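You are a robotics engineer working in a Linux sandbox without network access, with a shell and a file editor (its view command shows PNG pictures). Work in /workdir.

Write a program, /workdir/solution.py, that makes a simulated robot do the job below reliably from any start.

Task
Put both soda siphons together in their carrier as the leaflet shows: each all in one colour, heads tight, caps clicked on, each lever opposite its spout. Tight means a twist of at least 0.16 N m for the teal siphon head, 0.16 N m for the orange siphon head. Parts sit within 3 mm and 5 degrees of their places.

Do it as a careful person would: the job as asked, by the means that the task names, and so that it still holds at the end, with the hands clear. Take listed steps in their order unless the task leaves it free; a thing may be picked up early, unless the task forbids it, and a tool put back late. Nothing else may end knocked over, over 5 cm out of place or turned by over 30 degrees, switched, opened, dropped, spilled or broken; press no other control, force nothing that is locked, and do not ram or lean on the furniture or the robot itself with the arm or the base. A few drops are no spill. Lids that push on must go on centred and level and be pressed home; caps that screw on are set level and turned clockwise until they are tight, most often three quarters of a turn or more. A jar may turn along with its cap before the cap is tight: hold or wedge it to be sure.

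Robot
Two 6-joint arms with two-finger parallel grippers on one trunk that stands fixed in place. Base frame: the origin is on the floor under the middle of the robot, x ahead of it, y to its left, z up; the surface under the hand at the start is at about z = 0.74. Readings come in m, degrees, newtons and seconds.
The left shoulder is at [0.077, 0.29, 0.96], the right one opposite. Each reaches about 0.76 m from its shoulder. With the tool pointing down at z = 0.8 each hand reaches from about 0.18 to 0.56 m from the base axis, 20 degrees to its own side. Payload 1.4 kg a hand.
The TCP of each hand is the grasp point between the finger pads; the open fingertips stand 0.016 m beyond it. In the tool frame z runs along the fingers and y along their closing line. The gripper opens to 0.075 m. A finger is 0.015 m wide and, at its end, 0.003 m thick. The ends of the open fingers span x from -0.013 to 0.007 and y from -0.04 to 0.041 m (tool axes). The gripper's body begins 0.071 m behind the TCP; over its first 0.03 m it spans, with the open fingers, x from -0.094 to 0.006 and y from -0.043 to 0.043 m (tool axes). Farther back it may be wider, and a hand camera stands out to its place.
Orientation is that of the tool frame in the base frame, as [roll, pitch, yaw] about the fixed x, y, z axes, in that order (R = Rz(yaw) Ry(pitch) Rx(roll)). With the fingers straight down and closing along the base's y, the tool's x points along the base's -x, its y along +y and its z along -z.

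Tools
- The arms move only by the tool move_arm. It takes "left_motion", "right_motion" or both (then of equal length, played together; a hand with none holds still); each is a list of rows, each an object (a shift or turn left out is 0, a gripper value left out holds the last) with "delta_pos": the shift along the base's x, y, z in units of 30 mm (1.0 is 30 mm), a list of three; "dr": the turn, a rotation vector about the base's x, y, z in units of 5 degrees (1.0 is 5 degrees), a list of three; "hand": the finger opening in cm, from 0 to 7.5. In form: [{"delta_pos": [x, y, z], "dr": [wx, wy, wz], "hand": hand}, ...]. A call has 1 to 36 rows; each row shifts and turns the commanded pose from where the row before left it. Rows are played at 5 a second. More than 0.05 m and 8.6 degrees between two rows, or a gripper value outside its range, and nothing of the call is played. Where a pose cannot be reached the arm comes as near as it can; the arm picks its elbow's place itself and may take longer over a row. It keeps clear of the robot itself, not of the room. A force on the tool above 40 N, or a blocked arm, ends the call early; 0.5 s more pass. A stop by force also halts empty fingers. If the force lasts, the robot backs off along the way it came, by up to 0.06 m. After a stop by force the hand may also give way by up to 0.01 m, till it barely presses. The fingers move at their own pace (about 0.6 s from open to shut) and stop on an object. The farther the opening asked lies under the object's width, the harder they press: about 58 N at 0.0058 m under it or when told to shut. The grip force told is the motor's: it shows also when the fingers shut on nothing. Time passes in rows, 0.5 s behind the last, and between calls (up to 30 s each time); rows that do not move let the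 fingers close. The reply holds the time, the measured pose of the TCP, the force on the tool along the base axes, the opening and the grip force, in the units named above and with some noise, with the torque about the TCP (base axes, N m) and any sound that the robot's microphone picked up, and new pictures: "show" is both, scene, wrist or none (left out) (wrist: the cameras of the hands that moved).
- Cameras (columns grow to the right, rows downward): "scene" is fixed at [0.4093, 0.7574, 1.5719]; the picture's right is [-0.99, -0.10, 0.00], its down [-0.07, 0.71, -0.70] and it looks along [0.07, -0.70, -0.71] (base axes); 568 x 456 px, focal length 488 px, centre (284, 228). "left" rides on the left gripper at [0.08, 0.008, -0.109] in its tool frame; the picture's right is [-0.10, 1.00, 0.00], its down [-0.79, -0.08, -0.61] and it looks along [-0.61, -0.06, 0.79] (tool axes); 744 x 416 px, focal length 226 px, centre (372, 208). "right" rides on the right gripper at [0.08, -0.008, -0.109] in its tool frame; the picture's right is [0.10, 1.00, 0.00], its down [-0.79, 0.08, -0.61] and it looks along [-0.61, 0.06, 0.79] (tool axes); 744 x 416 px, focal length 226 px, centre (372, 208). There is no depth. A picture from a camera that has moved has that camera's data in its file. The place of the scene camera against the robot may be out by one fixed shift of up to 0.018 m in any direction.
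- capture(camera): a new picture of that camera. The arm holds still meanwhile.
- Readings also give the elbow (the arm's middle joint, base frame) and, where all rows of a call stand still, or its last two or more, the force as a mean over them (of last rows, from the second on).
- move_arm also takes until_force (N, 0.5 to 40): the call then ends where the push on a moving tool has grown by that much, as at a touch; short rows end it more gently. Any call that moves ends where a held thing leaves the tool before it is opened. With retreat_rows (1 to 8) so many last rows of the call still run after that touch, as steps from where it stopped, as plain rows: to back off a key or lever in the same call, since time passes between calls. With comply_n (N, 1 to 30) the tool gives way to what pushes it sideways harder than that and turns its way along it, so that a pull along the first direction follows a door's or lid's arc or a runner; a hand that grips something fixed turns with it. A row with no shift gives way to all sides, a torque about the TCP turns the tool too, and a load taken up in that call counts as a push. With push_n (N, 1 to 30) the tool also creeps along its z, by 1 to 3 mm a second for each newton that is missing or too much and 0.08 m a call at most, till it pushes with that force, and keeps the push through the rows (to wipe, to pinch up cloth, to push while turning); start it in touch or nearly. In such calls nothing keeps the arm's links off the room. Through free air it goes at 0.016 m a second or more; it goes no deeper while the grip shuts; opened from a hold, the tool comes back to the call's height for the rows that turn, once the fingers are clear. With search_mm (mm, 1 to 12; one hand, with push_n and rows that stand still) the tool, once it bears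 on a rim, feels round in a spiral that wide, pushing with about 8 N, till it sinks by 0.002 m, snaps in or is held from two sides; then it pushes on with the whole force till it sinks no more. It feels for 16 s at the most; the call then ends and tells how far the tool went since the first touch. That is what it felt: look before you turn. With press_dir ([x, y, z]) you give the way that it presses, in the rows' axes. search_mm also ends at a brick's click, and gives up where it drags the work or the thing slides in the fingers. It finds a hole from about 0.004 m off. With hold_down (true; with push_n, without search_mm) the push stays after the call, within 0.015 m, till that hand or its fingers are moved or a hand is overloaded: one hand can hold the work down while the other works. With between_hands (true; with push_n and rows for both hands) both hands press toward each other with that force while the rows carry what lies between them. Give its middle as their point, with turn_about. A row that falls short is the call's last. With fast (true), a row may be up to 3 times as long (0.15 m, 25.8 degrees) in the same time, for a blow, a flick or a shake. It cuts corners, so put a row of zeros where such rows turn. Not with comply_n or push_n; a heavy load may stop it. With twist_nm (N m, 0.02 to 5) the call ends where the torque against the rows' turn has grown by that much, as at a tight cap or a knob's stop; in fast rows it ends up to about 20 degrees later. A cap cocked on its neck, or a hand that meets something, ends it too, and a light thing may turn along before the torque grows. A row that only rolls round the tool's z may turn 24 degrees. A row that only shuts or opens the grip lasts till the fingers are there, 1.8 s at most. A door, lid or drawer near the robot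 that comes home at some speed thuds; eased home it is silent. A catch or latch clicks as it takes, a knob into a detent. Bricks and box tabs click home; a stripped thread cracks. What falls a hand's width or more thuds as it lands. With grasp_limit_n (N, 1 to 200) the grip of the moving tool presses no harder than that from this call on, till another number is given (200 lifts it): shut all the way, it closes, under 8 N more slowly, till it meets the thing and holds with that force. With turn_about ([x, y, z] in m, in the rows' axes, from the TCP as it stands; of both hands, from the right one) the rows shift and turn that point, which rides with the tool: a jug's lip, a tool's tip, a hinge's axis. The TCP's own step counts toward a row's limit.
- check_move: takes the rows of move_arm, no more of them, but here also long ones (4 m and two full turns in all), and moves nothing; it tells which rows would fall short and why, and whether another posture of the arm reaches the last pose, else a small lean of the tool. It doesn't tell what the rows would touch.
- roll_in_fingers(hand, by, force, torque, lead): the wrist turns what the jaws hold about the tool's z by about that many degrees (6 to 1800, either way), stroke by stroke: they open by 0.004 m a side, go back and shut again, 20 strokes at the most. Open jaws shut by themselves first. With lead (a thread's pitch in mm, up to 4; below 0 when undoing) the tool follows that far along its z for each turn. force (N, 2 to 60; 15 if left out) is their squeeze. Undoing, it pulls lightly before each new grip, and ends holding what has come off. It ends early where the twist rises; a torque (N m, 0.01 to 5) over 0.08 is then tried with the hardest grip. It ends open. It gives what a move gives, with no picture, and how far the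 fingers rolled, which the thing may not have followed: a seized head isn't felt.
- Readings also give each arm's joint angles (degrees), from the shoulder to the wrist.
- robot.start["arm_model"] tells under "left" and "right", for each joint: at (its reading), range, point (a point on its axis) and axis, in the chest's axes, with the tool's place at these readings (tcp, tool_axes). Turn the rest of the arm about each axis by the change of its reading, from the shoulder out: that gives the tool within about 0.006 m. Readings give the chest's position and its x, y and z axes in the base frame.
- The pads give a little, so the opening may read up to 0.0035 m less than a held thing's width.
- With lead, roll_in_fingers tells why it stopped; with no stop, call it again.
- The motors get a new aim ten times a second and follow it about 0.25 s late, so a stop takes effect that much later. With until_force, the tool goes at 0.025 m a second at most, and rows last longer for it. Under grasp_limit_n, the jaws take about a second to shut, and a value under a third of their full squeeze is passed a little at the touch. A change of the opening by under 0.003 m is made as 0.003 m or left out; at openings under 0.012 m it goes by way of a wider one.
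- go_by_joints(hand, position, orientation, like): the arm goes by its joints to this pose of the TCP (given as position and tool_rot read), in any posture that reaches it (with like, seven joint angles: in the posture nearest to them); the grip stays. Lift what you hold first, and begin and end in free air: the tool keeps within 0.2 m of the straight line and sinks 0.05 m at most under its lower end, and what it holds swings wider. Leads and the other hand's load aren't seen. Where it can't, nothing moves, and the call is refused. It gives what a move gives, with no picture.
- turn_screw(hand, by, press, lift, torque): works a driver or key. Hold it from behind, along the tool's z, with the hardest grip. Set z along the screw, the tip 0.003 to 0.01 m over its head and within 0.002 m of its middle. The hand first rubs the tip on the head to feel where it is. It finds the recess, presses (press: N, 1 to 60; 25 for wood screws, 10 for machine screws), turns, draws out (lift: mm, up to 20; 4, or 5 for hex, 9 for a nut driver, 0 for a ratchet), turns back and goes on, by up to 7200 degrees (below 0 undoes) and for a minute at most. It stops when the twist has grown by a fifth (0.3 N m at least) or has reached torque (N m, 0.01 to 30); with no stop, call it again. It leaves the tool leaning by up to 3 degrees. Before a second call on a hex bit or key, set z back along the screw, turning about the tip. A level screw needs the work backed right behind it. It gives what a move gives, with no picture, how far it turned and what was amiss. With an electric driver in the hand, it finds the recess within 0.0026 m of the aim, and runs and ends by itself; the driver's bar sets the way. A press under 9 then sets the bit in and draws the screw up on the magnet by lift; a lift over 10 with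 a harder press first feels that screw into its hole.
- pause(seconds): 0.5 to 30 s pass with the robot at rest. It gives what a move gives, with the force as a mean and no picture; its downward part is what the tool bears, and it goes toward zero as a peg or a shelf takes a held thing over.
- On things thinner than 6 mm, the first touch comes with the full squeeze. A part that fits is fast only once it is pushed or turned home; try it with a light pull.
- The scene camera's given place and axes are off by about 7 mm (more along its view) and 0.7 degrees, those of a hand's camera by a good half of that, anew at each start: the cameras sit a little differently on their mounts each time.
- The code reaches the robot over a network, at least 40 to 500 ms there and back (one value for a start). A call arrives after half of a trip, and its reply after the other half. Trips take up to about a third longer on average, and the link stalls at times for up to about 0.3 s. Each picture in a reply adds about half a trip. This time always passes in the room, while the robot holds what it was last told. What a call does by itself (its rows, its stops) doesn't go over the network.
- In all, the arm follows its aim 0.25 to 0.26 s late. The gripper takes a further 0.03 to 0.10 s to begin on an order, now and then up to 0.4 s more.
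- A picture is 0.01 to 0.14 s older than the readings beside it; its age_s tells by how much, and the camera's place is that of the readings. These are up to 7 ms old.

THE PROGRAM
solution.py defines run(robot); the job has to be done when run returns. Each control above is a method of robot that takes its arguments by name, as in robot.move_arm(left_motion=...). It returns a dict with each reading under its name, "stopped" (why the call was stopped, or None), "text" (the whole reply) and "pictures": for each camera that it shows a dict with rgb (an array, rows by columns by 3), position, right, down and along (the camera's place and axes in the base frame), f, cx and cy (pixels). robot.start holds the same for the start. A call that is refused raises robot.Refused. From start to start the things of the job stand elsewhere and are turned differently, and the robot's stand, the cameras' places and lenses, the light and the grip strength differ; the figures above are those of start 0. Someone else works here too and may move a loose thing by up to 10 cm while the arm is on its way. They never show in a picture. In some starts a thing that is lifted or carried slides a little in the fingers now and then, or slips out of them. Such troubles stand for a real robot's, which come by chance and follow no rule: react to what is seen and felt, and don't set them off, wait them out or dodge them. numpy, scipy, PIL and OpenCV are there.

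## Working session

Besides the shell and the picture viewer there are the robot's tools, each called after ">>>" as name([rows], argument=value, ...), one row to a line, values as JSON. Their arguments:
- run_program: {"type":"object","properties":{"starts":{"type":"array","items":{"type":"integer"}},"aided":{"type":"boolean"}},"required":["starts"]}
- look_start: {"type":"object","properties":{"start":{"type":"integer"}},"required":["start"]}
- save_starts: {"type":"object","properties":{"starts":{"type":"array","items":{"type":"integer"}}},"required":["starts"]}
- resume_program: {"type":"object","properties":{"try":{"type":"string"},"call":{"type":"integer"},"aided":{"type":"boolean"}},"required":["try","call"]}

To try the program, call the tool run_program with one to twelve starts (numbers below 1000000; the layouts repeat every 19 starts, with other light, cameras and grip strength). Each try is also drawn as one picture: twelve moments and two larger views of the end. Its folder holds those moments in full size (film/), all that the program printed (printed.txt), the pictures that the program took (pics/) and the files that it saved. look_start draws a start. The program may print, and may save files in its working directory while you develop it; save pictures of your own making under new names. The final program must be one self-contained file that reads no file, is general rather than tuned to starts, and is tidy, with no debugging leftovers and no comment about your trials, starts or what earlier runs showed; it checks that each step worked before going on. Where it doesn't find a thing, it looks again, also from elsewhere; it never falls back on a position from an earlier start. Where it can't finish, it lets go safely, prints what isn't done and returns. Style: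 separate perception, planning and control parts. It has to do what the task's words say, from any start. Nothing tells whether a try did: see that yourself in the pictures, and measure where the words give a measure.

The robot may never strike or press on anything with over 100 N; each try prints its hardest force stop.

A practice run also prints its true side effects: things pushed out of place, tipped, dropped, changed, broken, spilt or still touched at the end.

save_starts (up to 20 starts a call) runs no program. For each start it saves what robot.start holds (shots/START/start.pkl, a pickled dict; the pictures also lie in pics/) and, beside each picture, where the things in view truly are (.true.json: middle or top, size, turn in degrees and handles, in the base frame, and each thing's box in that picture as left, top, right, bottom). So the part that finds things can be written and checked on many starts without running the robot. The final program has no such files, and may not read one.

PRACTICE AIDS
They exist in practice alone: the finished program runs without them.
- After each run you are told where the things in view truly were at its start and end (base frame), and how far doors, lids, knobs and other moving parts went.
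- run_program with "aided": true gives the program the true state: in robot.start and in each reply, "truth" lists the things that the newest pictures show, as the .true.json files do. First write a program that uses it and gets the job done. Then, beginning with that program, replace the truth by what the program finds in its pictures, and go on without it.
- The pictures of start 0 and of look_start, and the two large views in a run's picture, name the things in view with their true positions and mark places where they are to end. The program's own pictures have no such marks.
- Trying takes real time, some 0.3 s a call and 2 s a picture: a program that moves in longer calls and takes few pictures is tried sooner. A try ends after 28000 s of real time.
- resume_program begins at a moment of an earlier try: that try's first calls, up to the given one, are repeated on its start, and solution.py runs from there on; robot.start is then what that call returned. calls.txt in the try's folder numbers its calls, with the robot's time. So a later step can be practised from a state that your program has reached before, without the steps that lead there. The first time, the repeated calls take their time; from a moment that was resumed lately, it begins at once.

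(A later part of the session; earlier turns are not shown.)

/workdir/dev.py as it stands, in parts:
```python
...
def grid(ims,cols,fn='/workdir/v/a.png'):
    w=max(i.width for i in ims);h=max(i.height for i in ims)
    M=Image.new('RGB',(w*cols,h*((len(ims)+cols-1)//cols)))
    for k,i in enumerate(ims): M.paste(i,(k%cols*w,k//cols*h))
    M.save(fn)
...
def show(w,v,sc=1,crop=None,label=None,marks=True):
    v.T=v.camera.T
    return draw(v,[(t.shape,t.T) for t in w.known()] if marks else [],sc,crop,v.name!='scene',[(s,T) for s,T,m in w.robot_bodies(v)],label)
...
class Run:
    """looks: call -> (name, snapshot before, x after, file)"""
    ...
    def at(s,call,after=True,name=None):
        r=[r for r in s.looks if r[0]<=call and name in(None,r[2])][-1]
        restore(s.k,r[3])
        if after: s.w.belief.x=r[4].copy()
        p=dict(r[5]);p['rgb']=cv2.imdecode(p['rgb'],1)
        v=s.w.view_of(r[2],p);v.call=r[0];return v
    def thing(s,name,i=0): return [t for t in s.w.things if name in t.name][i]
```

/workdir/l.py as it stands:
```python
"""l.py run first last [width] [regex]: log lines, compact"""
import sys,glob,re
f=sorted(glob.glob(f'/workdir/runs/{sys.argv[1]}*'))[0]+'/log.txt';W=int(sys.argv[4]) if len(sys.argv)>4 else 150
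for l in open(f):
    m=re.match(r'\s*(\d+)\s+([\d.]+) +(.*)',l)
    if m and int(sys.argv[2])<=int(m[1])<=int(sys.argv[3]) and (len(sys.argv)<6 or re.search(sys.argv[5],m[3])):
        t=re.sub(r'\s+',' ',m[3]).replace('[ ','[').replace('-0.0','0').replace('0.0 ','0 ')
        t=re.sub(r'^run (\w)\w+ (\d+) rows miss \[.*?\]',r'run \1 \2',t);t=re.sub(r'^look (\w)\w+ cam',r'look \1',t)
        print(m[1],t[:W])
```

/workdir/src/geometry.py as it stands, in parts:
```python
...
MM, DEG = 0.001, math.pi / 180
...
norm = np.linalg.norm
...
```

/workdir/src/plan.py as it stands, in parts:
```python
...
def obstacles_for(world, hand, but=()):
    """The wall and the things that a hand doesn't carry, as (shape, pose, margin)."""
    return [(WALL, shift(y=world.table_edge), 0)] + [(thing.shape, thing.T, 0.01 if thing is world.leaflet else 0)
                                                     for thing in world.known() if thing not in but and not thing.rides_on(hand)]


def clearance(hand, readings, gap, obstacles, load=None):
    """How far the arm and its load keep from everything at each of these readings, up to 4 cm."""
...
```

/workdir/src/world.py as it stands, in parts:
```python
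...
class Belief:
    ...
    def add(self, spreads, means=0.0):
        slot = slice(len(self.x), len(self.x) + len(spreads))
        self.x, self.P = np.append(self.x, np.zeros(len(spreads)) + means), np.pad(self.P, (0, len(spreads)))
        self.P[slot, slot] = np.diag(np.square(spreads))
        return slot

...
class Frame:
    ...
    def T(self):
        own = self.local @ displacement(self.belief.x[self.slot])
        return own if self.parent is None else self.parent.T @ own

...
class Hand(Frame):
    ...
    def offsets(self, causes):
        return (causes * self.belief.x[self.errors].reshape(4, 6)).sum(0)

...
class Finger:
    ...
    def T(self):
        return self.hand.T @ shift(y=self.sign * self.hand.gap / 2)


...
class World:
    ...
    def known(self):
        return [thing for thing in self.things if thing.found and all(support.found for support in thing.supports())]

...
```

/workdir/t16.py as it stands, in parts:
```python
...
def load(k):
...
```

```bash
cd /workdir && exec 2>&1; cat > t62.py <<'EOF'
import pickle,numpy as np,math
from scipy import ndimage
DEG=math.pi/180;norm=np.linalg.norm
S=pickle.load(open('/tmp/fullA.pkl','rb'))+pickle.load(open('/tmp/fullB.pkl','rb'));OFF=np.arange(-7,7.01,0.5)
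SUB=np.arange(-3.75,4,0.5)*DEG;GRID=np.arange(-180,180,0.5)*DEG
for s in S:
    P=[p for p in s['P'] if p];s['own']=np.concatenate([np.full(len(p['sl']),k) for k,p in enumerate(s['P']) if p]+[[]]).astype(int)
    for n in('sl','c','grey','rim'): s[n]=np.concatenate([p[n] for p in P]).astype(np.float32) if P else None
    s['sp']=np.concatenate([np.full(len(p['sl']),p['sp']) for p in P]+[[]]);p=s['P'][np.argmin(abs(s['spins']))]
    s['info']=math.sqrt((p['sp']*(p['sl'][:,1]*DEG)**2).sum()) if p else 0;del s['P']
S=[s for s in S if s['info']>2]
def ridge(s,sig=0.6,k=8,g=0.7,base=0.3,mix=0):
    c=s['c'];pk=(c>=np.roll(c,1,1))&(c>np.roll(c,-1,1));v=c/(c+k)
    p=ndimage.gaussian_filter1d(pk*v,sig*2,axis=1)*sig*5
    return (p*(1-mix)+mix*v)*(1-g+g*np.roll(s['grey'],4,1))-base
def old(s): return np.minimum(ndimage.maximum_filter1d(s['c'],7,axis=1)/12,1)*(0.3+0.7*np.roll(s['grey'],4,1))-0.5
def curve(s,F,dzs=(0,),pen=0):
    f=F(s);best=[]
    for dz in dzs:
        idx=((s['sl'][:,1:]*SUB+s['sl'][:,:1]*dz*1e-3+7)*2).clip(4,24)
        v=s['sp'][:,None]*ndimage.map_coordinates(f,[np.arange(len(f))[:,None]+0*idx,idx],order=1);o=np.zeros((len(s['spins']),len(SUB)));np.add.at(o,s['own'],v);best.append(o.ravel()-pen*dz*dz)
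    return np.interp(GRID,(s['spins'][:,None]+SUB).ravel(),np.max(best,0),period=2*math.pi)
def report(name,F,temp=2,**k):
    R=[]
    for s in S:
        c=curve(s,F,**k);s['curve']=c;m=abs(GRID)<8*DEG;w=np.exp((c[m]-c[m].max())/temp);mu=np.average(GRID[m],weights=w)
        R.append((mu/DEG,s['info'],s['id'][2]=='head',abs(GRID[c.argmax()])<8*DEG,c[m].max(),c[abs(GRID)>15*DEG].max(),math.sqrt(np.average((GRID[m]-mu)**2,weights=w))/DEG))
    R=np.array(R);line=f'{name:22s}'
    for head in(1,0):
        for lo,hi in((2,4.5),(4.5,99)):
            m=(R[:,2]==head)&(R[:,1]>lo)&(R[:,1]<=hi);e=abs(R[m,0]);line+=f' |{len(e):3d} {R[m,3].mean():.2f} {np.median(e):.2f} {np.percentile(e,90):.2f} {np.percentile(e,98):.1f}'
    print(line,flush=True);return R
if __name__=='__main__':
    report('old',old,3)
    for sig in(0.5,0.8):
      for g in(0,0.7):
        for base in(0.15,0.3): report(f'sig{sig} g{g} b{base}',lambda s:ridge(s,sig,8,g,base))
    report('k20',lambda s:ridge(s,0.6,20,0.5,0.15));report('k3',lambda s:ridge(s,0.6,3,0.5,0.3));report('mix',lambda s:ridge(s,0.6,8,0.5,0.25,0.5))
    report('dz',lambda s:ridge(s,0.6,8,0.5,0.2),dzs=(-.6,-.3,0,.3,.6),pen=4)
EOF
time python3 t62.py
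```

```text
old                    | 98 0.91 1.92 4.04 5.4 |368 0.94 0.96 2.77 3.6 |195 0.71 1.28 3.57 5.4 |131 0.91 0.73 2.06 3.6
sig0.5 g0 b0.15        | 98 0.94 0.85 2.65 4.5 |368 0.97 0.51 1.62 3.3 |195 0.81 0.76 2.23 3.7 |131 0.93 0.48 1.34 2.2
sig0.5 g0 b0.3         | 98 0.84 0.80 2.81 5.3 |368 0.81 0.51 1.72 3.3 |195 0.64 0.95 2.71 4.1 |131 0.77 0.49 1.45 2.4
sig0.5 g0.7 b0.15      | 98 0.91 0.74 2.61 4.8 |368 0.95 0.52 1.73 3.4 |195 0.78 0.78 2.28 3.6 |131 0.92 0.47 1.33 2.2
sig0.5 g0.7 b0.3       | 98 0.81 0.80 3.27 4.7 |368 0.76 0.52 1.92 3.7 |195 0.57 1.09 2.98 4.2 |131 0.69 0.48 1.48 2.6
sig0.8 g0 b0.15        | 98 0.93 0.96 2.01 4.8 |368 0.98 0.50 1.71 3.1 |195 0.65 0.85 2.68 5.4 |131 0.92 0.49 1.41 2.2
sig0.8 g0 b0.3         | 98 0.96 0.91 2.01 4.9 |368 0.97 0.50 1.63 3.0 |195 0.75 0.76 2.33 3.7 |131 0.89 0.47 1.40 2.3
sig0.8 g0.7 b0.15      | 98 0.91 0.86 2.29 4.7 |368 0.96 0.53 1.79 3.3 |195 0.71 0.82 2.66 5.6 |131 0.92 0.50 1.40 2.2
sig0.8 g0.7 b0.3       | 98 0.93 0.87 2.54 5.5 |368 0.91 0.52 1.77 3.0 |195 0.72 0.96 2.64 3.6 |131 0.85 0.49 1.40 2.3
k20                    | 98 0.92 0.79 3.16 4.7 |368 0.93 0.52 1.70 3.6 |195 0.76 0.82 2.15 3.1 |131 0.89 0.49 1.41 2.4
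k3                     | 98 0.93 0.67 2.65 5.2 |368 0.95 0.51 1.70 3.1 |195 0.75 0.80 2.46 4.0 |131 0.92 0.49 1.28 2.1
mix                    | 98 0.94 0.73 2.56 4.8 |368 0.96 0.54 1.62 3.4 |195 0.80 0.92 2.54 4.5 |131 0.94 0.49 1.41 2.3
dz                     | 98 0.93 0.75 2.93 4.6 |368 0.97 0.56 1.57 3.5 |195 0.82 0.76 2.26 4.8 |131 0.93 0.50 1.22 1.9

real	0m30.862s
user	0m29.690s
sys	0m0.264s
```

```bash
cd /workdir && exec 2>&1; python3 - <<'EOF'
exec(open('/workdir/t62.py').read().split('if __na'+'me__')[0])
R=report('x',lambda s:ridge(s,0.6,8,0,0.2),temp=3)
for r,s in zip(R,S):
    if r[1]>4.5 and abs(r[0])>2.4: e=s['e'];print(s['id'],f'err {r[0]:.1f} sd {r[6]:.1f} info {r[1]:.1f} peak {r[4]:.0f} d{norm(e)*1e3:.0f} el{math.asin(e[2]/norm(e))/DEG:.0f} az{math.atan2(e[1],e[0])/DEG:.0f}')
for lo,hi in((-99,5),(5,10),(10,15),(15,20),(20,30),(30,999)):
    m=(R[:,4]>lo)&(R[:,4]<=hi);print(lo,hi,m.sum(),'found %.2f'%R[m,3].mean(),np.percentile(abs(R[m,0]),[50,90]).round(2),'false peaks',((R[:,5]>lo)&(R[:,5]<=hi)).sum())
for lo,hi in((0,.3),(.3,.45),(.45,.6),(.6,.8),(.8,1.2),(1.2,2),(2,9)):
    m=(R[:,6]>lo)&(R[:,6]<=hi)&(R[:,4]>10)
    if m.any(): print('sd',lo,hi,m.sum(),np.percentile(abs(R[m,0]),[50,90,98]).round(2))
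# windows
G={}
for s in S:
    if s['id'][2]=='head' and s['id'][1]>650: G.setdefault((s['id'][0],s['id'][3],round(s['yaw']/DEG)),[]).append(s)
for k,L in G.items():
    if len(L)<5: continue
    o=[]
    for i in range(0,len(L)-2,3):
        c=sum(s['curve'] for s in L[i:i+3]);w=np.exp((c-c.max())/4);o.append(np.average(GRID,weights=w)/DEG)
    print(k,np.round(o,1))
EOF
```

```text
x                      | 98 0.96 0.81 2.37 4.3 |368 0.98 0.51 1.62 3.3 |195 0.80 0.67 2.10 3.0 |131 0.93 0.49 1.39 2.4
('38', 538, 'head', 'teal', 'on') err 2.9 sd 3.2 info 7.1 peak 15 d134 el0 az-43
('38', 822, 'head', 'orange', 'on') err 3.8 sd 1.3 info 11.8 peak 17 d201 el48 az19
('39', 418, 'head', 'teal', 'on') err 2.8 sd 1.9 info 5.9 peak 47 d216 el11 az57
('39', 534, 'head', 'teal', 'on') err -4.6 sd 0.8 info 8.1 peak 50 d206 el9 az55
('39', 799, 'cap', 'teal', 'on') err 3.8 sd 3.3 info 6.4 peak 5 d154 el29 az33
('44', 462, 'head', 'teal', 'on') err 2.4 sd 0.6 info 10.5 peak 56 d215 el15 az52
('44', 606, 'head', 'teal', 'on') err 2.6 sd 1.0 info 7.6 peak 41 d211 el10 az51
('46', 479, 'head', 'teal', 'on') err -2.5 sd 1.0 info 5.8 peak 45 d221 el4 az54
('46', 486, 'head', 'teal', 'on') err -2.4 sd 1.4 info 5.0 peak 39 d219 el3 az54
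('46', 493, 'head', 'teal', 'on') err -2.7 sd 1.9 info 5.1 peak 37 d221 el3 az54
('46', 500, 'head', 'teal', 'on') err -2.6 sd 0.7 info 4.8 peak 38 d221 el3 az54
('46', 506, 'head', 'teal', 'on') err -2.7 sd 0.7 info 4.8 peak 41 d222 el3 az54
('46', 512, 'head', 'teal', 'on') err -3.1 sd 1.4 info 5.3 peak 33 d222 el3 az54
('46', 518, 'head', 'teal', 'on') err -3.6 sd 2.0 info 4.9 peak 38 d220 el3 az54
('46', 524, 'head', 'teal', 'on') err -3.4 sd 2.2 info 5.9 peak 36 d221 el3 az54
('46', 537, 'head', 'teal', 'on') err -3.8 sd 2.1 info 5.3 peak 34 d222 el3 az54
('46', 549, 'head', 'teal', 'on') err -5.6 sd 1.9 info 5.1 peak 35 d221 el3 az54
('46', 556, 'head', 'teal', 'on') err -3.2 sd 2.3 info 5.1 peak 35 d220 el2 az54
('46', 568, 'head', 'teal', 'on') err -2.4 sd 0.5 info 5.1 peak 43 d222 el2 az54
('46', 576, 'head', 'teal', 'on') err -2.6 sd 1.1 info 4.7 peak 28 d219 el2 az54
('46', 594, 'head', 'teal', 'on') err -2.8 sd 1.2 info 5.3 peak 40 d218 el2 az54
('46', 734, 'cap', 'orange', 'table') err 2.5 sd 0.9 info 4.9 peak 32 d311 el27 az-114
('51', 635, 'head', 'orange', 'on') err 4.1 sd 1.4 info 20.7 peak 24 d137 el14 az-23
('52', 619, 'head', 'orange', 'on') err 3.0 sd 3.0 info 33.8 peak 2 d129 el21 az18
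('54', 101, 'cap', 'teal', 'table') err 2.6 sd 1.5 info 4.6 peak 33 d223 el29 az-90
('54', 664, 'head', 'orange', 'on') err -2.6 sd 2.2 info 5.5 peak 8 d310 el21 az-65
('54', 667, 'head', 'orange', 'on') err -3.7 sd 2.2 info 6.0 peak 9 d310 el21 az-65
('56', 366, 'head', 'teal', 'on') err 2.8 sd 1.1 info 6.4 peak 23 d138 el-0 az46
('56', 607, 'head', 'teal', 'on') err 2.5 sd 0.6 info 8.3 peak 46 d213 el10 az47
-99 5 79 found 0.47 [0.71 2.1 ] false peaks 368
5 10 69 found 0.87 [0.48 1.82] false peaks 242
10 15 65 found 0.91 [0.67 1.85] false peaks 111
15 20 44 found 1.00 [0.58 2.05] false peaks 38
20 30 132 found 0.99 [0.68 1.55] false peaks 21
30 999 403 found 1.00 [0.5  1.95] false peaks 12
sd 0 0.3 220 [0.49 1.09 1.5 ]
sd 0.3 0.45 103 [0.37 1.34 2.11]
sd 0.45 0.6 72 [0.53 1.39 2.43]
sd 0.6 0.8 70 [0.7  1.85 2.64]
sd 0.8 1.2 73 [0.88 2.5  3.74]
sd 1.2 2 75 [1.15 2.83 4.55]
sd 2 9 31 [1.34 3.47 4.63]
('38', 'orange', -177) [0.2 0.6 0.9 0.5]
('38', 'teal', 179) [-0.5 -0.3 -0.4 -0.1 -0.1 19.3 -0.3]
('39', 'orange', 177) [-1.5 -0.4 -0.5]
('39', 'teal', 177) [-0.2  0.5]
('44', 'teal', -178) [1.  0.5 0.5 0.5 0.1 0.1 0.3 0.1]
('44', 'orange', -179) [0.  0.1 0.3]
('44', 'orange', -178) [-0.2 -0. ]
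('45', 'teal', -178) [ 0.2 -0.5]
('45', 'orange', 179) [-0.  -0.4 -0.5]
('46', 'teal', 179) [-0.6 -1.  -0.7 -0.7 -1. ]
('46', 'orange', 178) [0.5 0.5 0.1 0.  0.8]
('51', 'orange', -179) [ 0.2 -0.3 -0.5 -0.3]
('51', 'teal', 178) [-0.  -0.8 -0.5 -0.6]
('52', 'teal', -179) [ 0.5  0.5 -0.   0.3 -0.1]
('52', 'orange', -180) [-0.5 -0.6 -0.5]
('54', 'teal', -179) [ 0.  -0.6 -1.  -0.9]
('54', 'orange', 178) [-0.5  0.   0.4  0.5 -0. ]
('54', 'teal', -178) [-1.5]
('56', 'teal', -176) [1.  1.  1.1 1.3]
('56', 'orange', 180) [1. 1.]
```

```bash
cd /workdir && python3 l.py 029_start44 803 907 150 | grep -v '^[0-9]* run' | cut -c1-150 | head -70
```

```text
804 look r 0.3mm 0.14deg wcarrier:300/95 obottle:69/99 bstand:591/99 tcap:178/98 ocap:186/99
804 trim 0 calls [0.2 2.6 -0.5 0.2 -0.2 -0.2] -> [0.2 2.6 -0.5 0.2 -0.2 -0.2] True
806 look r 0.9mm 0.17deg wcarrier:112/99 obottle:34/99 bstand:442/99 tcap:91/99 ocap:204/99
818 trim 12 calls [-0.1 2.9 -3.1 0 0.1 0.2] -> [-0.6 2.2 -0.7 0.2 -0.8 0.4] False
819 fingers (0, 25) 33.6
821 look r 0.5mm 0.11deg wcarrier:337/95 obottle:80/98 bstand:599/99 tcap:141/99 ocap:179/99
821 park left
824 look r 0.7mm 0.18deg wcarrier:110/99 tbottle:117/97 thead:228/97 ohead:107/98 tcap:140/99 bpin:84/99 bpin:146/99
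824 watch left
824 watching False from [-302.98 441.22 149.6 ]
824 line_up right q [27. 31. 60. 57. 4. 3.]
826 look r 0.5mm 0.17deg wcarrier:141/99^1.4 tbottle:153/87^1.1 thead:244/86 ohead:182/98^1.2 tcap:141/99 bpin:33/99 bpin:220/98^1.2
827 look s 0.2mm 0.01deg wcarrier:210/99 tbottle:31/99 obottle:43/99 bstand:134/99 thead:56/98 ohead:54/98
827 OFFSET [0.2 -0.6 22.7 -0.7 0.9 0.2] +- [0.4 0.3 0.3 0.4 0.5 0.1]
827 RESPUN teal head -1.9 now -91.2 True [('bottle', 120.0, 0.752), ('head', -88.0, 0.897), ('cap', -87.0, 0.967)]
830 trim 3 calls [0.2 -0.6 -1.2 -0.7 0.9 -2.1] -> [0 -0.8 -1.2 -0.7 1.2 -0.1] True
831 enter 
840 trim 9 calls [-1.8 -0.1 2.7 0 0 0.1] -> [0.3 -0.2 0.8 -0.4 0.8 -0.1] True
841 look r 0.8mm 0.07deg wcarrier:170/88 tbottle:147/87 obottle:37/99 thead:235/87 ohead:244/99 tcap:138/99 bpin:216/98
842 look s 0.1mm 0.00deg wcarrier:210/99 tbottle:29/99 obottle:43/99 bstand:134/99 thead:48/99 ohead:42/98
842 OFFSET [-0.6 -0.4 13.1 0.2 0.8 -0.1] +- [0.4 0.3 0.3 0.4 0.5 0.1]
846 trim 4 calls [0.6 -0.4 0.1 -0.2 0.8 -0.1] -> [-0.1 0.3 0 0 1.2 -0.3] True
847 look r 1.4mm 0.18deg wcarrier:166/99^2.2 tbottle:148/76^2.1 obottle:42/99^1.9 thead:212/96^1.9 ohead:283/99^1.8 tcap:136/99 bpin:214/99^1.8
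848 look s 0.1mm 0.00deg wcarrier:210/99 tbottle:31/99 obottle:43/99 bstand:134/99 thead:46/98 ohead:42/98
848 OFFSET [1.1 0.4 11.3 -0.1 1.0 -0.2] +- [0.4 0.3 0.3 0.4 0.5 0.1]
862 trim 14 calls [-1.1 0.4 -1.7 0.1 1.0 -0.3] -> [0 0.4 0.3 0.2 2.5 0.1] False
863 look r 0.8mm 0.11deg wcarrier:150/89^1.1 tbottle:145/88 thead:219/86 ohead:243/98^1.0 tcap:131/99 bpin:220/99
864 look s 0.1mm 0.00deg wcarrier:207/99 tbottle:31/99 obottle:43/99 bstand:134/99 thead:50/98 ohead:44/98
864 OFFSET [-1.0 0.1 13.1 -0.4 2.6 0.1] +- [0.4 0.3 0.3 0.4 0.5 0.1]
878 trim 14 calls [0.9 0.2 0.1 0.3 2.6 0.1] -> [1.5 -1.4 4.2 0.7 2.4 -0.7] False
879 look r 0.7mm 0.11deg wcarrier:133/99 tbottle:141/87 thead:224/86 ohead:236/99 tcap:141/99 bpin:217/99
880 look s 0.1mm 0.00deg wcarrier:207/99 tbottle:31/99 obottle:43/99 bstand:134/99 thead:52/97 ohead:42/98
880 OFFSET [-2.2 -1.7 16.8 -1.2 3.0 -0.6] +- [0.4 0.3 0.2 0.3 0.5 0.1]
894 trim 14 calls [2.1 -1.6 3.9 1.1 3.0 -0.7] -> [-0.1 0.1 0.2 0.6 2.6 -0.3] False
895 look r 0.6mm 0.07deg wcarrier:157/99 tbottle:141/87 obottle:28/99 thead:213/87 ohead:246/98 tcap:141/99 bpin:216/99
896 look s 0.1mm 0.00deg wcarrier:207/99 tbottle:31/99 obottle:43/99 bstand:134/99 thead:50/98 ohead:44/98
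896 OFFSET [-0.4 -0.2 12.7 -0.8 2.6 -0.3] +- [0.4 0.3 0.3 0.4 0.5 0.1]
899 entered [-0.1 0 4.7 -0.4 2.0 -0.3]
899 push_home 
900 fingers (0, 50) 33.4
901 TEXT ['heard: snap']
903 look r 1.3mm 0.15deg wcarrier:195/98^1.0 tbottle:133/77^1.2 obottle:75/98^1.1 thead:166/74^1.4 ohead:333/99^1.3 tcap:130/96 bpin:224/99^1.3
903 home [1.5 -0.2 -0.2 -0.6 1.3 -0.2]
904 fingers (0.0491,) 49.2
905 confirm 
905 shows_in teal cap in teal head
906 look r 0.7mm 0.14deg wcarrier:125/99 tbottle:98/86 thead:164/86 ohead:152/99 tcap:174/97 bpin:179/87
907 look s 0.1mm 0.00deg wcarrier:207/99 tbottle:31/99 obottle:43/99 bstand:134/99 thead:44/99 ohead:62/98 tcap:36/97
907 shows True
907 confirmed True [-0.2 0 0 -0.1 -0.1 -0.2] [([0.515, 067, 0.957], 0, -89.0, 0.944)]
907 STEP align_lever teal cap
```

```bash
cd /workdir && python3 l.py 029_start44 910 1069 150 'take|SETBACK|OFFSET|trim|line_up|enter|home|watching|fingers|TEXT' | cut -c1-150
```

```text
912 watching True from [-111.8 76.42 193.81]
913 take orange cap right lean 38 at [0.62 -0.38 0.74] q [-2. 70. 47. 44. -33. -63.]
920 trim 5 calls [7.2 0.9 15.0 0 -1.1 1.6] -> [-1.4 0.2 1.6 -0.1 1.9 -0.8] True
923 TEXT ['stopped in row 2 (right hand): the force on the tool passed its limit at 40 N (the readings are from after the stop); the commanded pose is
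925 SETBACK stopped in row 2 (right hand): the force on the tool passed its limit at 40 N (the readings are from after the stop); the commanded pose i
929 watching True from [-123.23 58.56 192.04]
930 take orange cap right lean 30 at [0.62 -0.38 0.74] q [-5. 72. 42. 48. -24. -57.]
936 trim 4 calls [4.5 -3.4 11.3 -0.1 -0.4 -1.7] -> [0.6 -1.1 9.9 1.0 -0.7 0.1] True
940 TEXT ['stopped in row 4 (right hand): the force on the tool passed its limit at 40 N (the readings are from after the stop); the commanded pose is
942 SETBACK stopped in row 4 (right hand): the force on the tool passed its limit at 40 N (the readings are from after the stop); the commanded pose i
949 watching True from [-110.41 -19.07 149.39]
951 watching True from [-159.89 74.05 244.99]
953 watching True from [-81.65 64.36 151.5 ]
954 take orange cap right lean 38 at [0.62 -0.39 0.74] q [-3. 71. 45. 43. -32. -60.]
961 trim 5 calls [-2.1 -4.2 2.8 -0.1 0.4 -0.6] -> [-3.1 -1.6 0.5 0.9 -0.6 0.5] False
975 trim 12 calls [-4.1 0 2.5 0.5 -0.4 8.5] -> [1.3 -2.6 -0.7 1.8 -7.8 2.7] False
976 fingers (0, 25) 33.6
979 watching False from [-302.38 563.58 149.55]
979 line_up right q [12. 14. 86. 43. 10. 14.]
982 OFFSET [-3.3 -4.2 22.8 0.2 0.3 0.1] +- [0.5 0.3 0.2 0.4 0.4 0.1]
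985 trim 3 calls [-3.3 -4.3 -1.3 0.2 0.2 -1.0] -> [-1.5 -1.3 -0.3 0.4 -0.4 0.1] True
986 enter 
993 trim 7 calls [2.1 -2.1 3.0 -0.1 0.1 0.1] -> [-0.1 0.1 0.3 -1.1 -1.6 0.1] True
995 OFFSET [-1.0 0.6 13.9 0.9 -1.0 0.1] +- [0.4 0.3 0.2 0.4 0.4 0.1]
1005 trim 10 calls [0.9 0.6 1.0 -0.9 -1.0 0.0] -> [-0.3 -0.1 0.7 -0.8 -2.2 -0.7] True
1007 OFFSET [0.3 0.1 13.6 0.7 -2.1 -0.6] +- [0.4 0.3 0.2 0.4 0.4 0.1]
1015 SETBACK the orange cap doesn't go in
1019 watching False from [-303.25 564.58 149.54]
1019 line_up right q [11. 13. 88. 41. 11. 13.]
1022 OFFSET [-2.3 -1.9 22.7 0.2 0.2 0] +- [0.4 0.3 0.2 0.4 0.5 0.1]
1023 trim 1 calls [-2.3 -2.0 -1.2 0.2 0.2 0.5] -> [-0.5 -0.5 -0.9 0.3 -0.1 0.1] True
1024 enter 
1025 trim 1 calls [0.4 -1.4 1.7 -0.2 0 0.1] -> [-0.1 0 0.6 -0.7 -0.2 0.1] True
1027 OFFSET [-0.6 1.1 13.7 0.6 0.1 0.0] +- [0.4 0.3 0.2 0.4 0.4 0.1]
1037 trim 10 calls [0.5 1.1 0.7 -0.6 0.1 0] -> [0.1 -0.3 -0.1 -0.9 -1.1 0.4] True
1039 OFFSET [-0.4 0 12.8 0.8 -1.0 0.3] +- [0.4 0.3 0.2 0.4 0.4 0.1]
1047 SETBACK the orange cap doesn't go in
1051 watching False from [-303.5 564.51 149.51]
1051 line_up right q [11. 14. 87. 42. 12. 14.]
1054 OFFSET [-1.5 -1.0 21.4 0.2 -0.1 0.2] +- [0.4 0.3 0.2 0.4 0.4 0.1]
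1054 trim 0 calls [-1.5 -1.1 0.1 0.2 -0.1 -0.2] -> [-1.5 -1.1 0.1 0.2 -0.1 -0.2] True
1055 enter 
1057 trim 2 calls [1.2 -1.4 3.3 -0.1 0.1 0.3] -> [-0.2 -0.2 0.2 -0.8 -0.4 0.6] True
1059 OFFSET [-0.3 0.5 13.5 0.7 -0.1 0.6] +- [0.4 0.3 0.2 0.4 0.4 0.1]
1061 entered [-1.3 0 4.8 0.9 -1.2 0.7]
1061 push_home 
1062 fingers (0, 50) 33.1
1063 TEXT ['heard: snap']
1065 home [-1.8 -0.4 -0.1 1.3 -2.2 0.6]
1066 fingers (0.0491,) 49.0
```

```bash
cd /workdir && for d in runs/029* runs/027*; do echo -n "$(basename $d) L$(( ${d##*start} % 19 )): "; grep -B1 -A0 ' line_up' $d/log.txt | grep -o 'watching [TF]' | cut -c10 | tr -d '\n'; echo; done; python3 l.py 029_start44 914 925 220; python3 - <<'EOF'
exec(open('/workdir/dev.py').read())
r=Run('029_start44')
for c in list(range(919,926))+list(range(936,943)):
    o=r.calls[c][4];print(c,r.calls[c][2],o['right_position'],o['right_wrist_force'],o['right_wrist_torque'],o['right_joint angles'])
v=r.at(922);h=r.w.hands['right'];print(h.T)
for n,ob in [(t.name,[(t.shape,t.T,0)]) for t in r.w.known()]+[('wall',obstacles_for(r.w,h)[:1]),('room',[])]: print(n,round(clearance(h,h.reading[None],h.gap,ob)[0]/MM,1),end='; ')
grid([show(r.w,r.at(c),1.0,None,c) for c in(915,922,927,938)],2)
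EOF
```

```text
029_start38 L0: TTTTTTFFTTFF
029_start39 L1: TTTTTTFFTTFF
029_start41 L3: TTTTTTF
029_start44 L6: TTTTTTFFTTFFFF
029_start45 L7: TTTTTTFFTTFF
029_start46 L8: TTTTTTFFTTFF
029_start47 L9: TTTT
029_start49 L11: TTTTTTFFTTF
029_start51 L13: TTTTTTFFTTFF
029_start52 L14: TTTTTTFFTTFF
029_start54 L16: TTTTTTFFTTFF
029_start56 L18: TTTTTTFFTTFF
027_start22 L3: TTTTTTF
027_start27 L8: TTTTT
027_start32 L13: TTTTTTFFTTFF
027_start33 L14: 
027_start35 L16: TTTTTTFFTTTF
027_start36 L17: TTTTTTTTTF
027_start37 L18: TTTTTTFF
027_start40 L2: TTTTTTFFFTTFF
027_start42 L4: TTTTTTFFTTTFF
027_start43 L5: TTTT
027_start48 L10: TTTTTTFFFTTF
027_start50 L12: TTTT
914 run r 7 [-6.3 -1.7 -14.0 -0.1 1.0 0.1]
915 look r 1.9mm 0.12deg ocap:194/99^2.1
920 trim 5 calls [7.2 0.9 15.0 0 -1.1 1.6] -> [-1.4 0.2 1.6 -0.1 1.9 -0.8] True
921 run r 4 [4.4 -1.4 -0.2 -0.3 -1.4 -0.1]
922 look r 1.8mm 0.02deg ocap:206/99^2.6
923 TEXT ['stopped in row 2 (right hand): the force on the tool passed its limit at 40 N (the readings are from after the stop); the commanded pose is now the measured one']
925 SETBACK stopped in row 2 (right hand): the force on the tool passed its limit at 40 N (the readings are from after the stop); the commanded pose is now the measured one
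925 STEP fit orange cap
925 recover 
919 move_arm [0.6205, -0.3819, 0.7924] [-2.7, 0.1, -1.8] [0.04, 0.02, -0.02] [-2.6, 64.0, 0.0, 52.4, 43.3, 122.1, 59.4]
920 move_arm [0.6279, -0.3818, 0.8015] [6.0, -0.9, 0.1] [0.03, -0.01, -0.04] [-2.7, 63.3, 0.0, 52.0, 42.5, 121.8, 59.6]
921 move_arm [0.6311, -0.3832, 0.7664] [4.8, -0.1, 0.0] [-0.01, 0.0, 0.04] [-2.6, 68.5, 0.0, 49.8, 40.6, 122.5, 60.6]Traceback (most recent call last):
  File "<stdin>", line 4, in <module>
KeyError: 'right_position'
```

View /workdir/v/a.png

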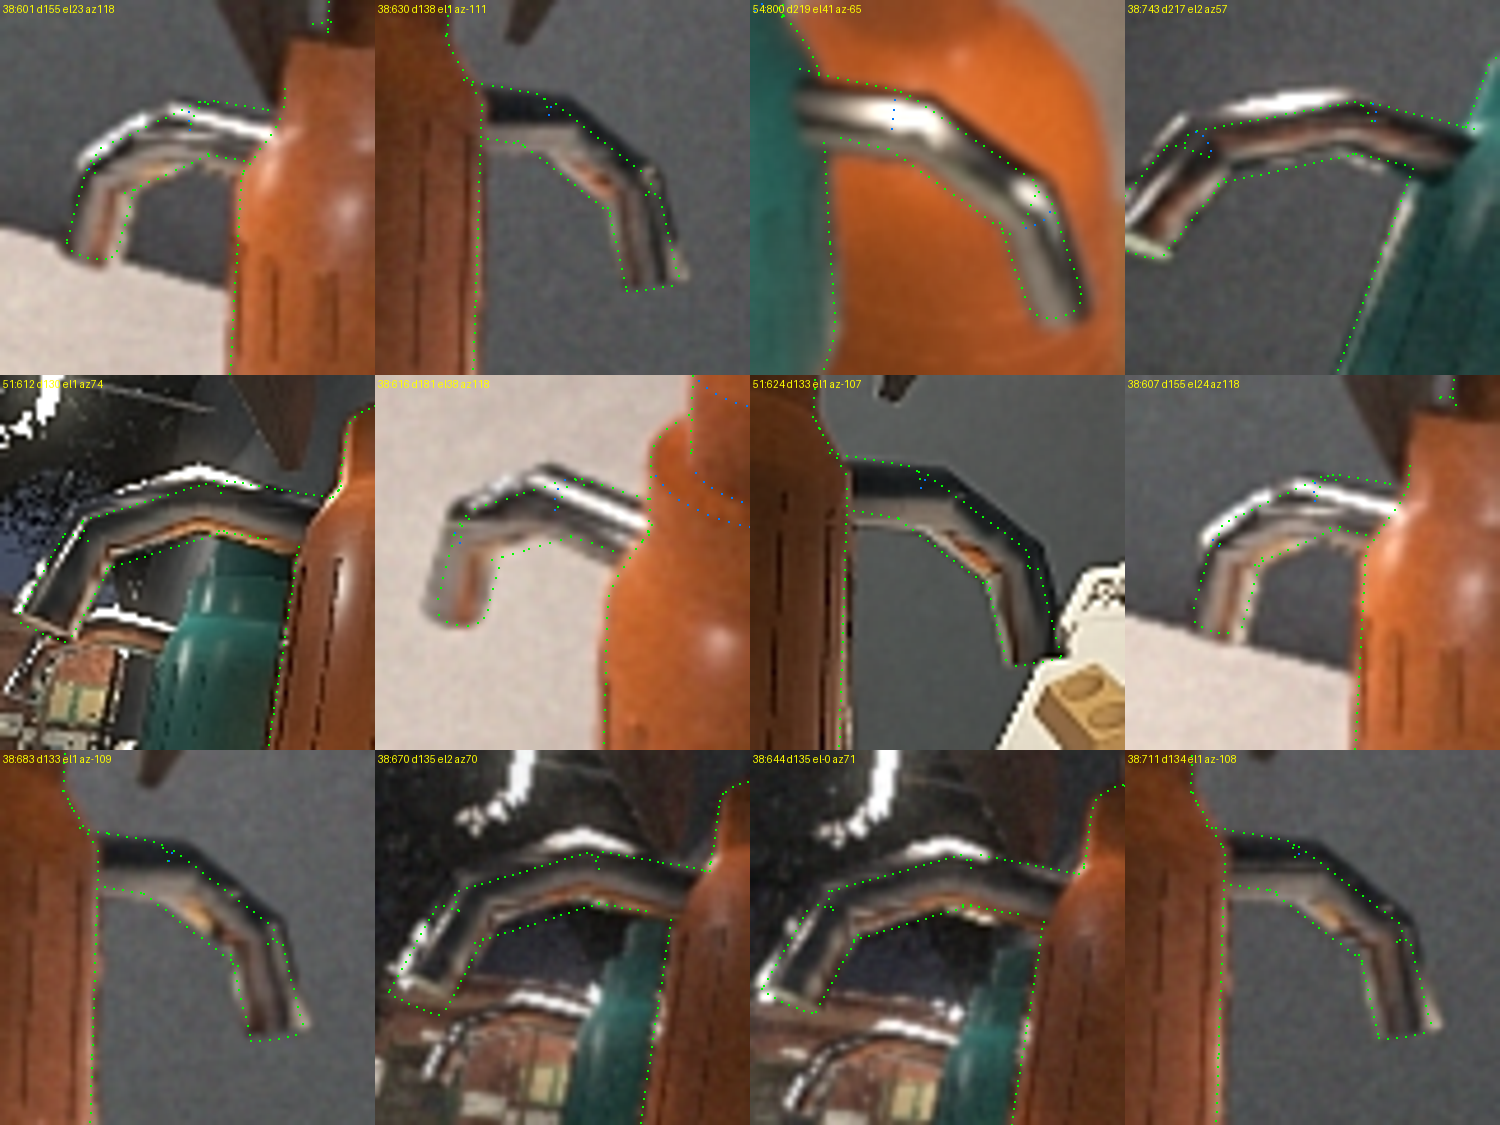

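```bash
cd /workdir && python3 - <<'EOF'
exec(open('/workdir/dev.py').read())
r=Run('029_start44')
for c in list(range(921,926))+list(range(936,943))+list(range(962,977)):
    o=r.calls[c][4]
    if 'right_position' in o: print(c,r.calls[c][2],o['right_position'],o['right_wrist_force'],o['right_wrist_torque'],o['right_joint angles'])
v=r.at(922);h=r.w.hands['right'];print(h.T, r.thing('orange cap').T[:3,3],h.offsets(h.causes)/DEG)
for n,ob in [(t.name,[(t.shape,t.T,0)]) for t in r.w.known()]+[('wall',obstacles_for(r.w,h)[:1]),('room',[])]: print(n,round(clearance(h,h.reading[None],h.gap,ob)[0]/MM,1),end='; ')
print([ (x['name'],x['centre']) for x in r.calls[922][4]['truth']])
grid([show(r.w,r.at(c),1.0,None,c) for c in(915,922,927,938)],2)
EOF
```

```text
921 move_arm [0.6311, -0.3832, 0.7664] [4.8, -0.1, 0.0] [-0.01, 0.0, 0.04] [-2.6, 68.5, 0.0, 49.8, 40.6, 122.5, 60.6]
923 move_arm [0.6244, -0.383, 0.7597] [-1.5, 1.0, 1.5] [0.05, -0.05, 0.03] [-2.6, 68.5, 0.0, 51.2, 40.4, 122.6, 60.2]
924 pause [0.6244, -0.383, 0.7598] [-0.8, 0.2, 0.8] [0.04, -0.08, -0.01] [-2.6, 68.5, 0.0, 51.2, 40.5, 122.6, 60.2]
925 go_by_joints [0.6244, -0.3828, 0.7598] [-2.0, 1.1, -0.2] [0.03, -0.06, 0.01] [-2.6, 68.5, 0.0, 51.2, 40.5, 122.6, 60.2]
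936 move_arm [0.6307, -0.3818, 0.7942] [-5.1, -0.3, -0.6] [0.07, -0.05, -0.01] [-4.3, 75.9, 0.0, 26.3, 61.2, 115.9, 59.2]
937 move_arm [0.632, -0.3814, 0.7648] [-11.0, 0.5, -0.2] [-0.01, -0.07, 0.0] [-4.5, 75.3, 0.0, 34.4, 53.0, 115.2, 59.1]
939 move_arm [0.6381, -0.3815, 0.7725] [-10.3, 0.6, 1.4] [0.07, -0.01, 0.03] [-4.4, 75.9, 0.0, 31.8, 53.9, 115.3, 59.3]
940 move_arm [0.6329, -0.383, 0.7606] [1.9, 0.8, 1.4] [0.0, -0.09, -0.01] [-4.6, 77.2, 0.0, 31.3, 54.4, 115.4, 59.2]
941 pause [0.6332, -0.3831, 0.7609] [6.4, 0.8, 1.8] [0.08, -0.06, -0.01] [-4.6, 77.3, 0.0, 31.1, 54.5, 115.4, 59.2]
942 go_by_joints [0.6329, -0.3825, 0.7613] [-8.9, 0.6, -0.8] [0.02, -0.04, -0.01] [-4.5, 77.0, 0.0, 31.7, 54.2, 115.4, 59.2]
962 move_arm [0.6346, -0.3841, 0.7607] [8.7, 0.4, -0.2] [0.02, 0.06, -0.02] [-2.6, 73.1, 0.0, 41.4, 46.1, 122.8, 60.5]
964 move_arm [0.6399, -0.3827, 0.774] [-8.6, 0.3, 0.3] [0.05, -0.13, -0.02] [-2.4, 72.8, 0.0, 39.3, 46.8, 122.2, 55.8]
965 move_arm [0.6399, -0.3837, 0.7734] [-7.9, -0.6, 1.0] [0.02, -0.06, 0.02] [-2.5, 74.4, 0.0, 36.2, 48.7, 122.0, 53.8]
966 move_arm [0.6404, -0.3828, 0.7756] [-10.9, 0.3, 1.9] [0.07, -0.04, 0.01] [-2.4, 74.9, 0.0, 34.5, 50.0, 121.9, 52.9]
967 move_arm [0.6416, -0.3815, 0.7744] [-10.2, 0.2, 0.7] [0.04, -0.08, 0.01] [-2.4, 76.2, 0.0, 32.1, 51.3, 121.5, 53.1]
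968 move_arm [0.6336, -0.3827, 0.7624] [3.2, -0.8, 1.5] [0.08, -0.12, -0.01] [-2.6, 78.1, 0.0, 30.5, 53.4, 121.4, 52.8]
969 move_arm [0.6398, -0.3836, 0.7723] [-0.8, -0.4, 1.4] [-0.01, -0.03, 0.01] [-2.5, 79.2, 0.0, 26.4, 55.2, 121.9, 52.9]
970 move_arm [0.6428, -0.3829, 0.7765] [-8.4, -0.2, 2.3] [0.03, -0.05, 0.03] [-2.4, 78.9, 0.0, 26.1, 55.1, 122.1, 52.9]
971 move_arm [0.6323, -0.3833, 0.766] [2.9, -0.5, 0.1] [-0.02, 0.06, 0.0] [-2.4, 78.7, 0.0, 28.5, 55.3, 122.1, 52.9]
972 move_arm [0.6388, -0.3825, 0.7746] [-9.4, -0.4, 1.8] [-0.02, -0.11, 0.02] [-2.1, 78.2, 0.0, 28.0, 54.8, 123.0, 53.5]
973 move_arm [0.6443, -0.3803, 0.7781] [-7.7, -0.6, 2.0] [0.01, -0.05, 0.0] [-2.1, 79.8, 0.0, 23.9, 56.5, 122.3, 54.1]
974 move_arm [0.6351, -0.3799, 0.7648] [-5.9, 0.1, 1.5] [0.03, -0.09, -0.07] [-2.1, 82.5, 0.0, 21.0, 59.5, 122.3, 53.9]
975 move_arm [0.6291, -0.3808, 0.7631] [-8.6, 0.2, 1.1] [0.09, 0.06, 0.01] [-2.2, 82.6, 0.0, 20.9, 60.9, 122.3, 53.9]
976 move_arm [0.6367, -0.3813, 0.7713] [-8.3, 1.1, 1.3] [-0.01, -0.1, -0.04] [-2.2, 81.9, 0.0, 20.9, 59.6, 122.3, 53.9]
[[-0.27  0.93  0.24  0.62]
 [ 0.74  0.36 -0.57 -0.38]
 [-0.62  0.02 -0.79  0.76]
 [ 0.    0.    0.    1.  ]] [ 0.62 -0.38  0.74] [ 0.29  0.84  0.17  2.29 -2.01 -0.67]
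paper leaflet 6.8; wood carrier 5.3; teal bottle 6.8; orange bottle 6.8; brown stand 6.8; white tube 6.8; white tube 6.8; teal head 6.8; orange head 6.8; teal cap 6.8; orange cap 2.8; red seal 6.8; red seal 6.8; brass pin 6.8; brass pin 6.8; wall 6.8; room 6.8; [('teal siphon bottle', [0.501, -0.067, 0.829]), ('brass valve pin', [0.501, -0.067, 0.949]), ('orange siphon bottle', [0.499, -0.19, 0.829]), ('brass valve pin', [0.499, -0.191, 0.949]), ('teal siphon head', [0.485, -0.068, 0.925]), ('teal lever cap', [0.515, -0.067, 0.957]), ('orange siphon head', [0.484, -0.191, 0.925]), ('orange lever cap', [0.622, -0.396, 0.754]), ('tube stand', [0.389, -0.336, 0.769]), ('siphon carrier', [0.5, -0.13, 0.762]), ('soda siphon leaflet', [0.76, -0.099, 0.873])]
```

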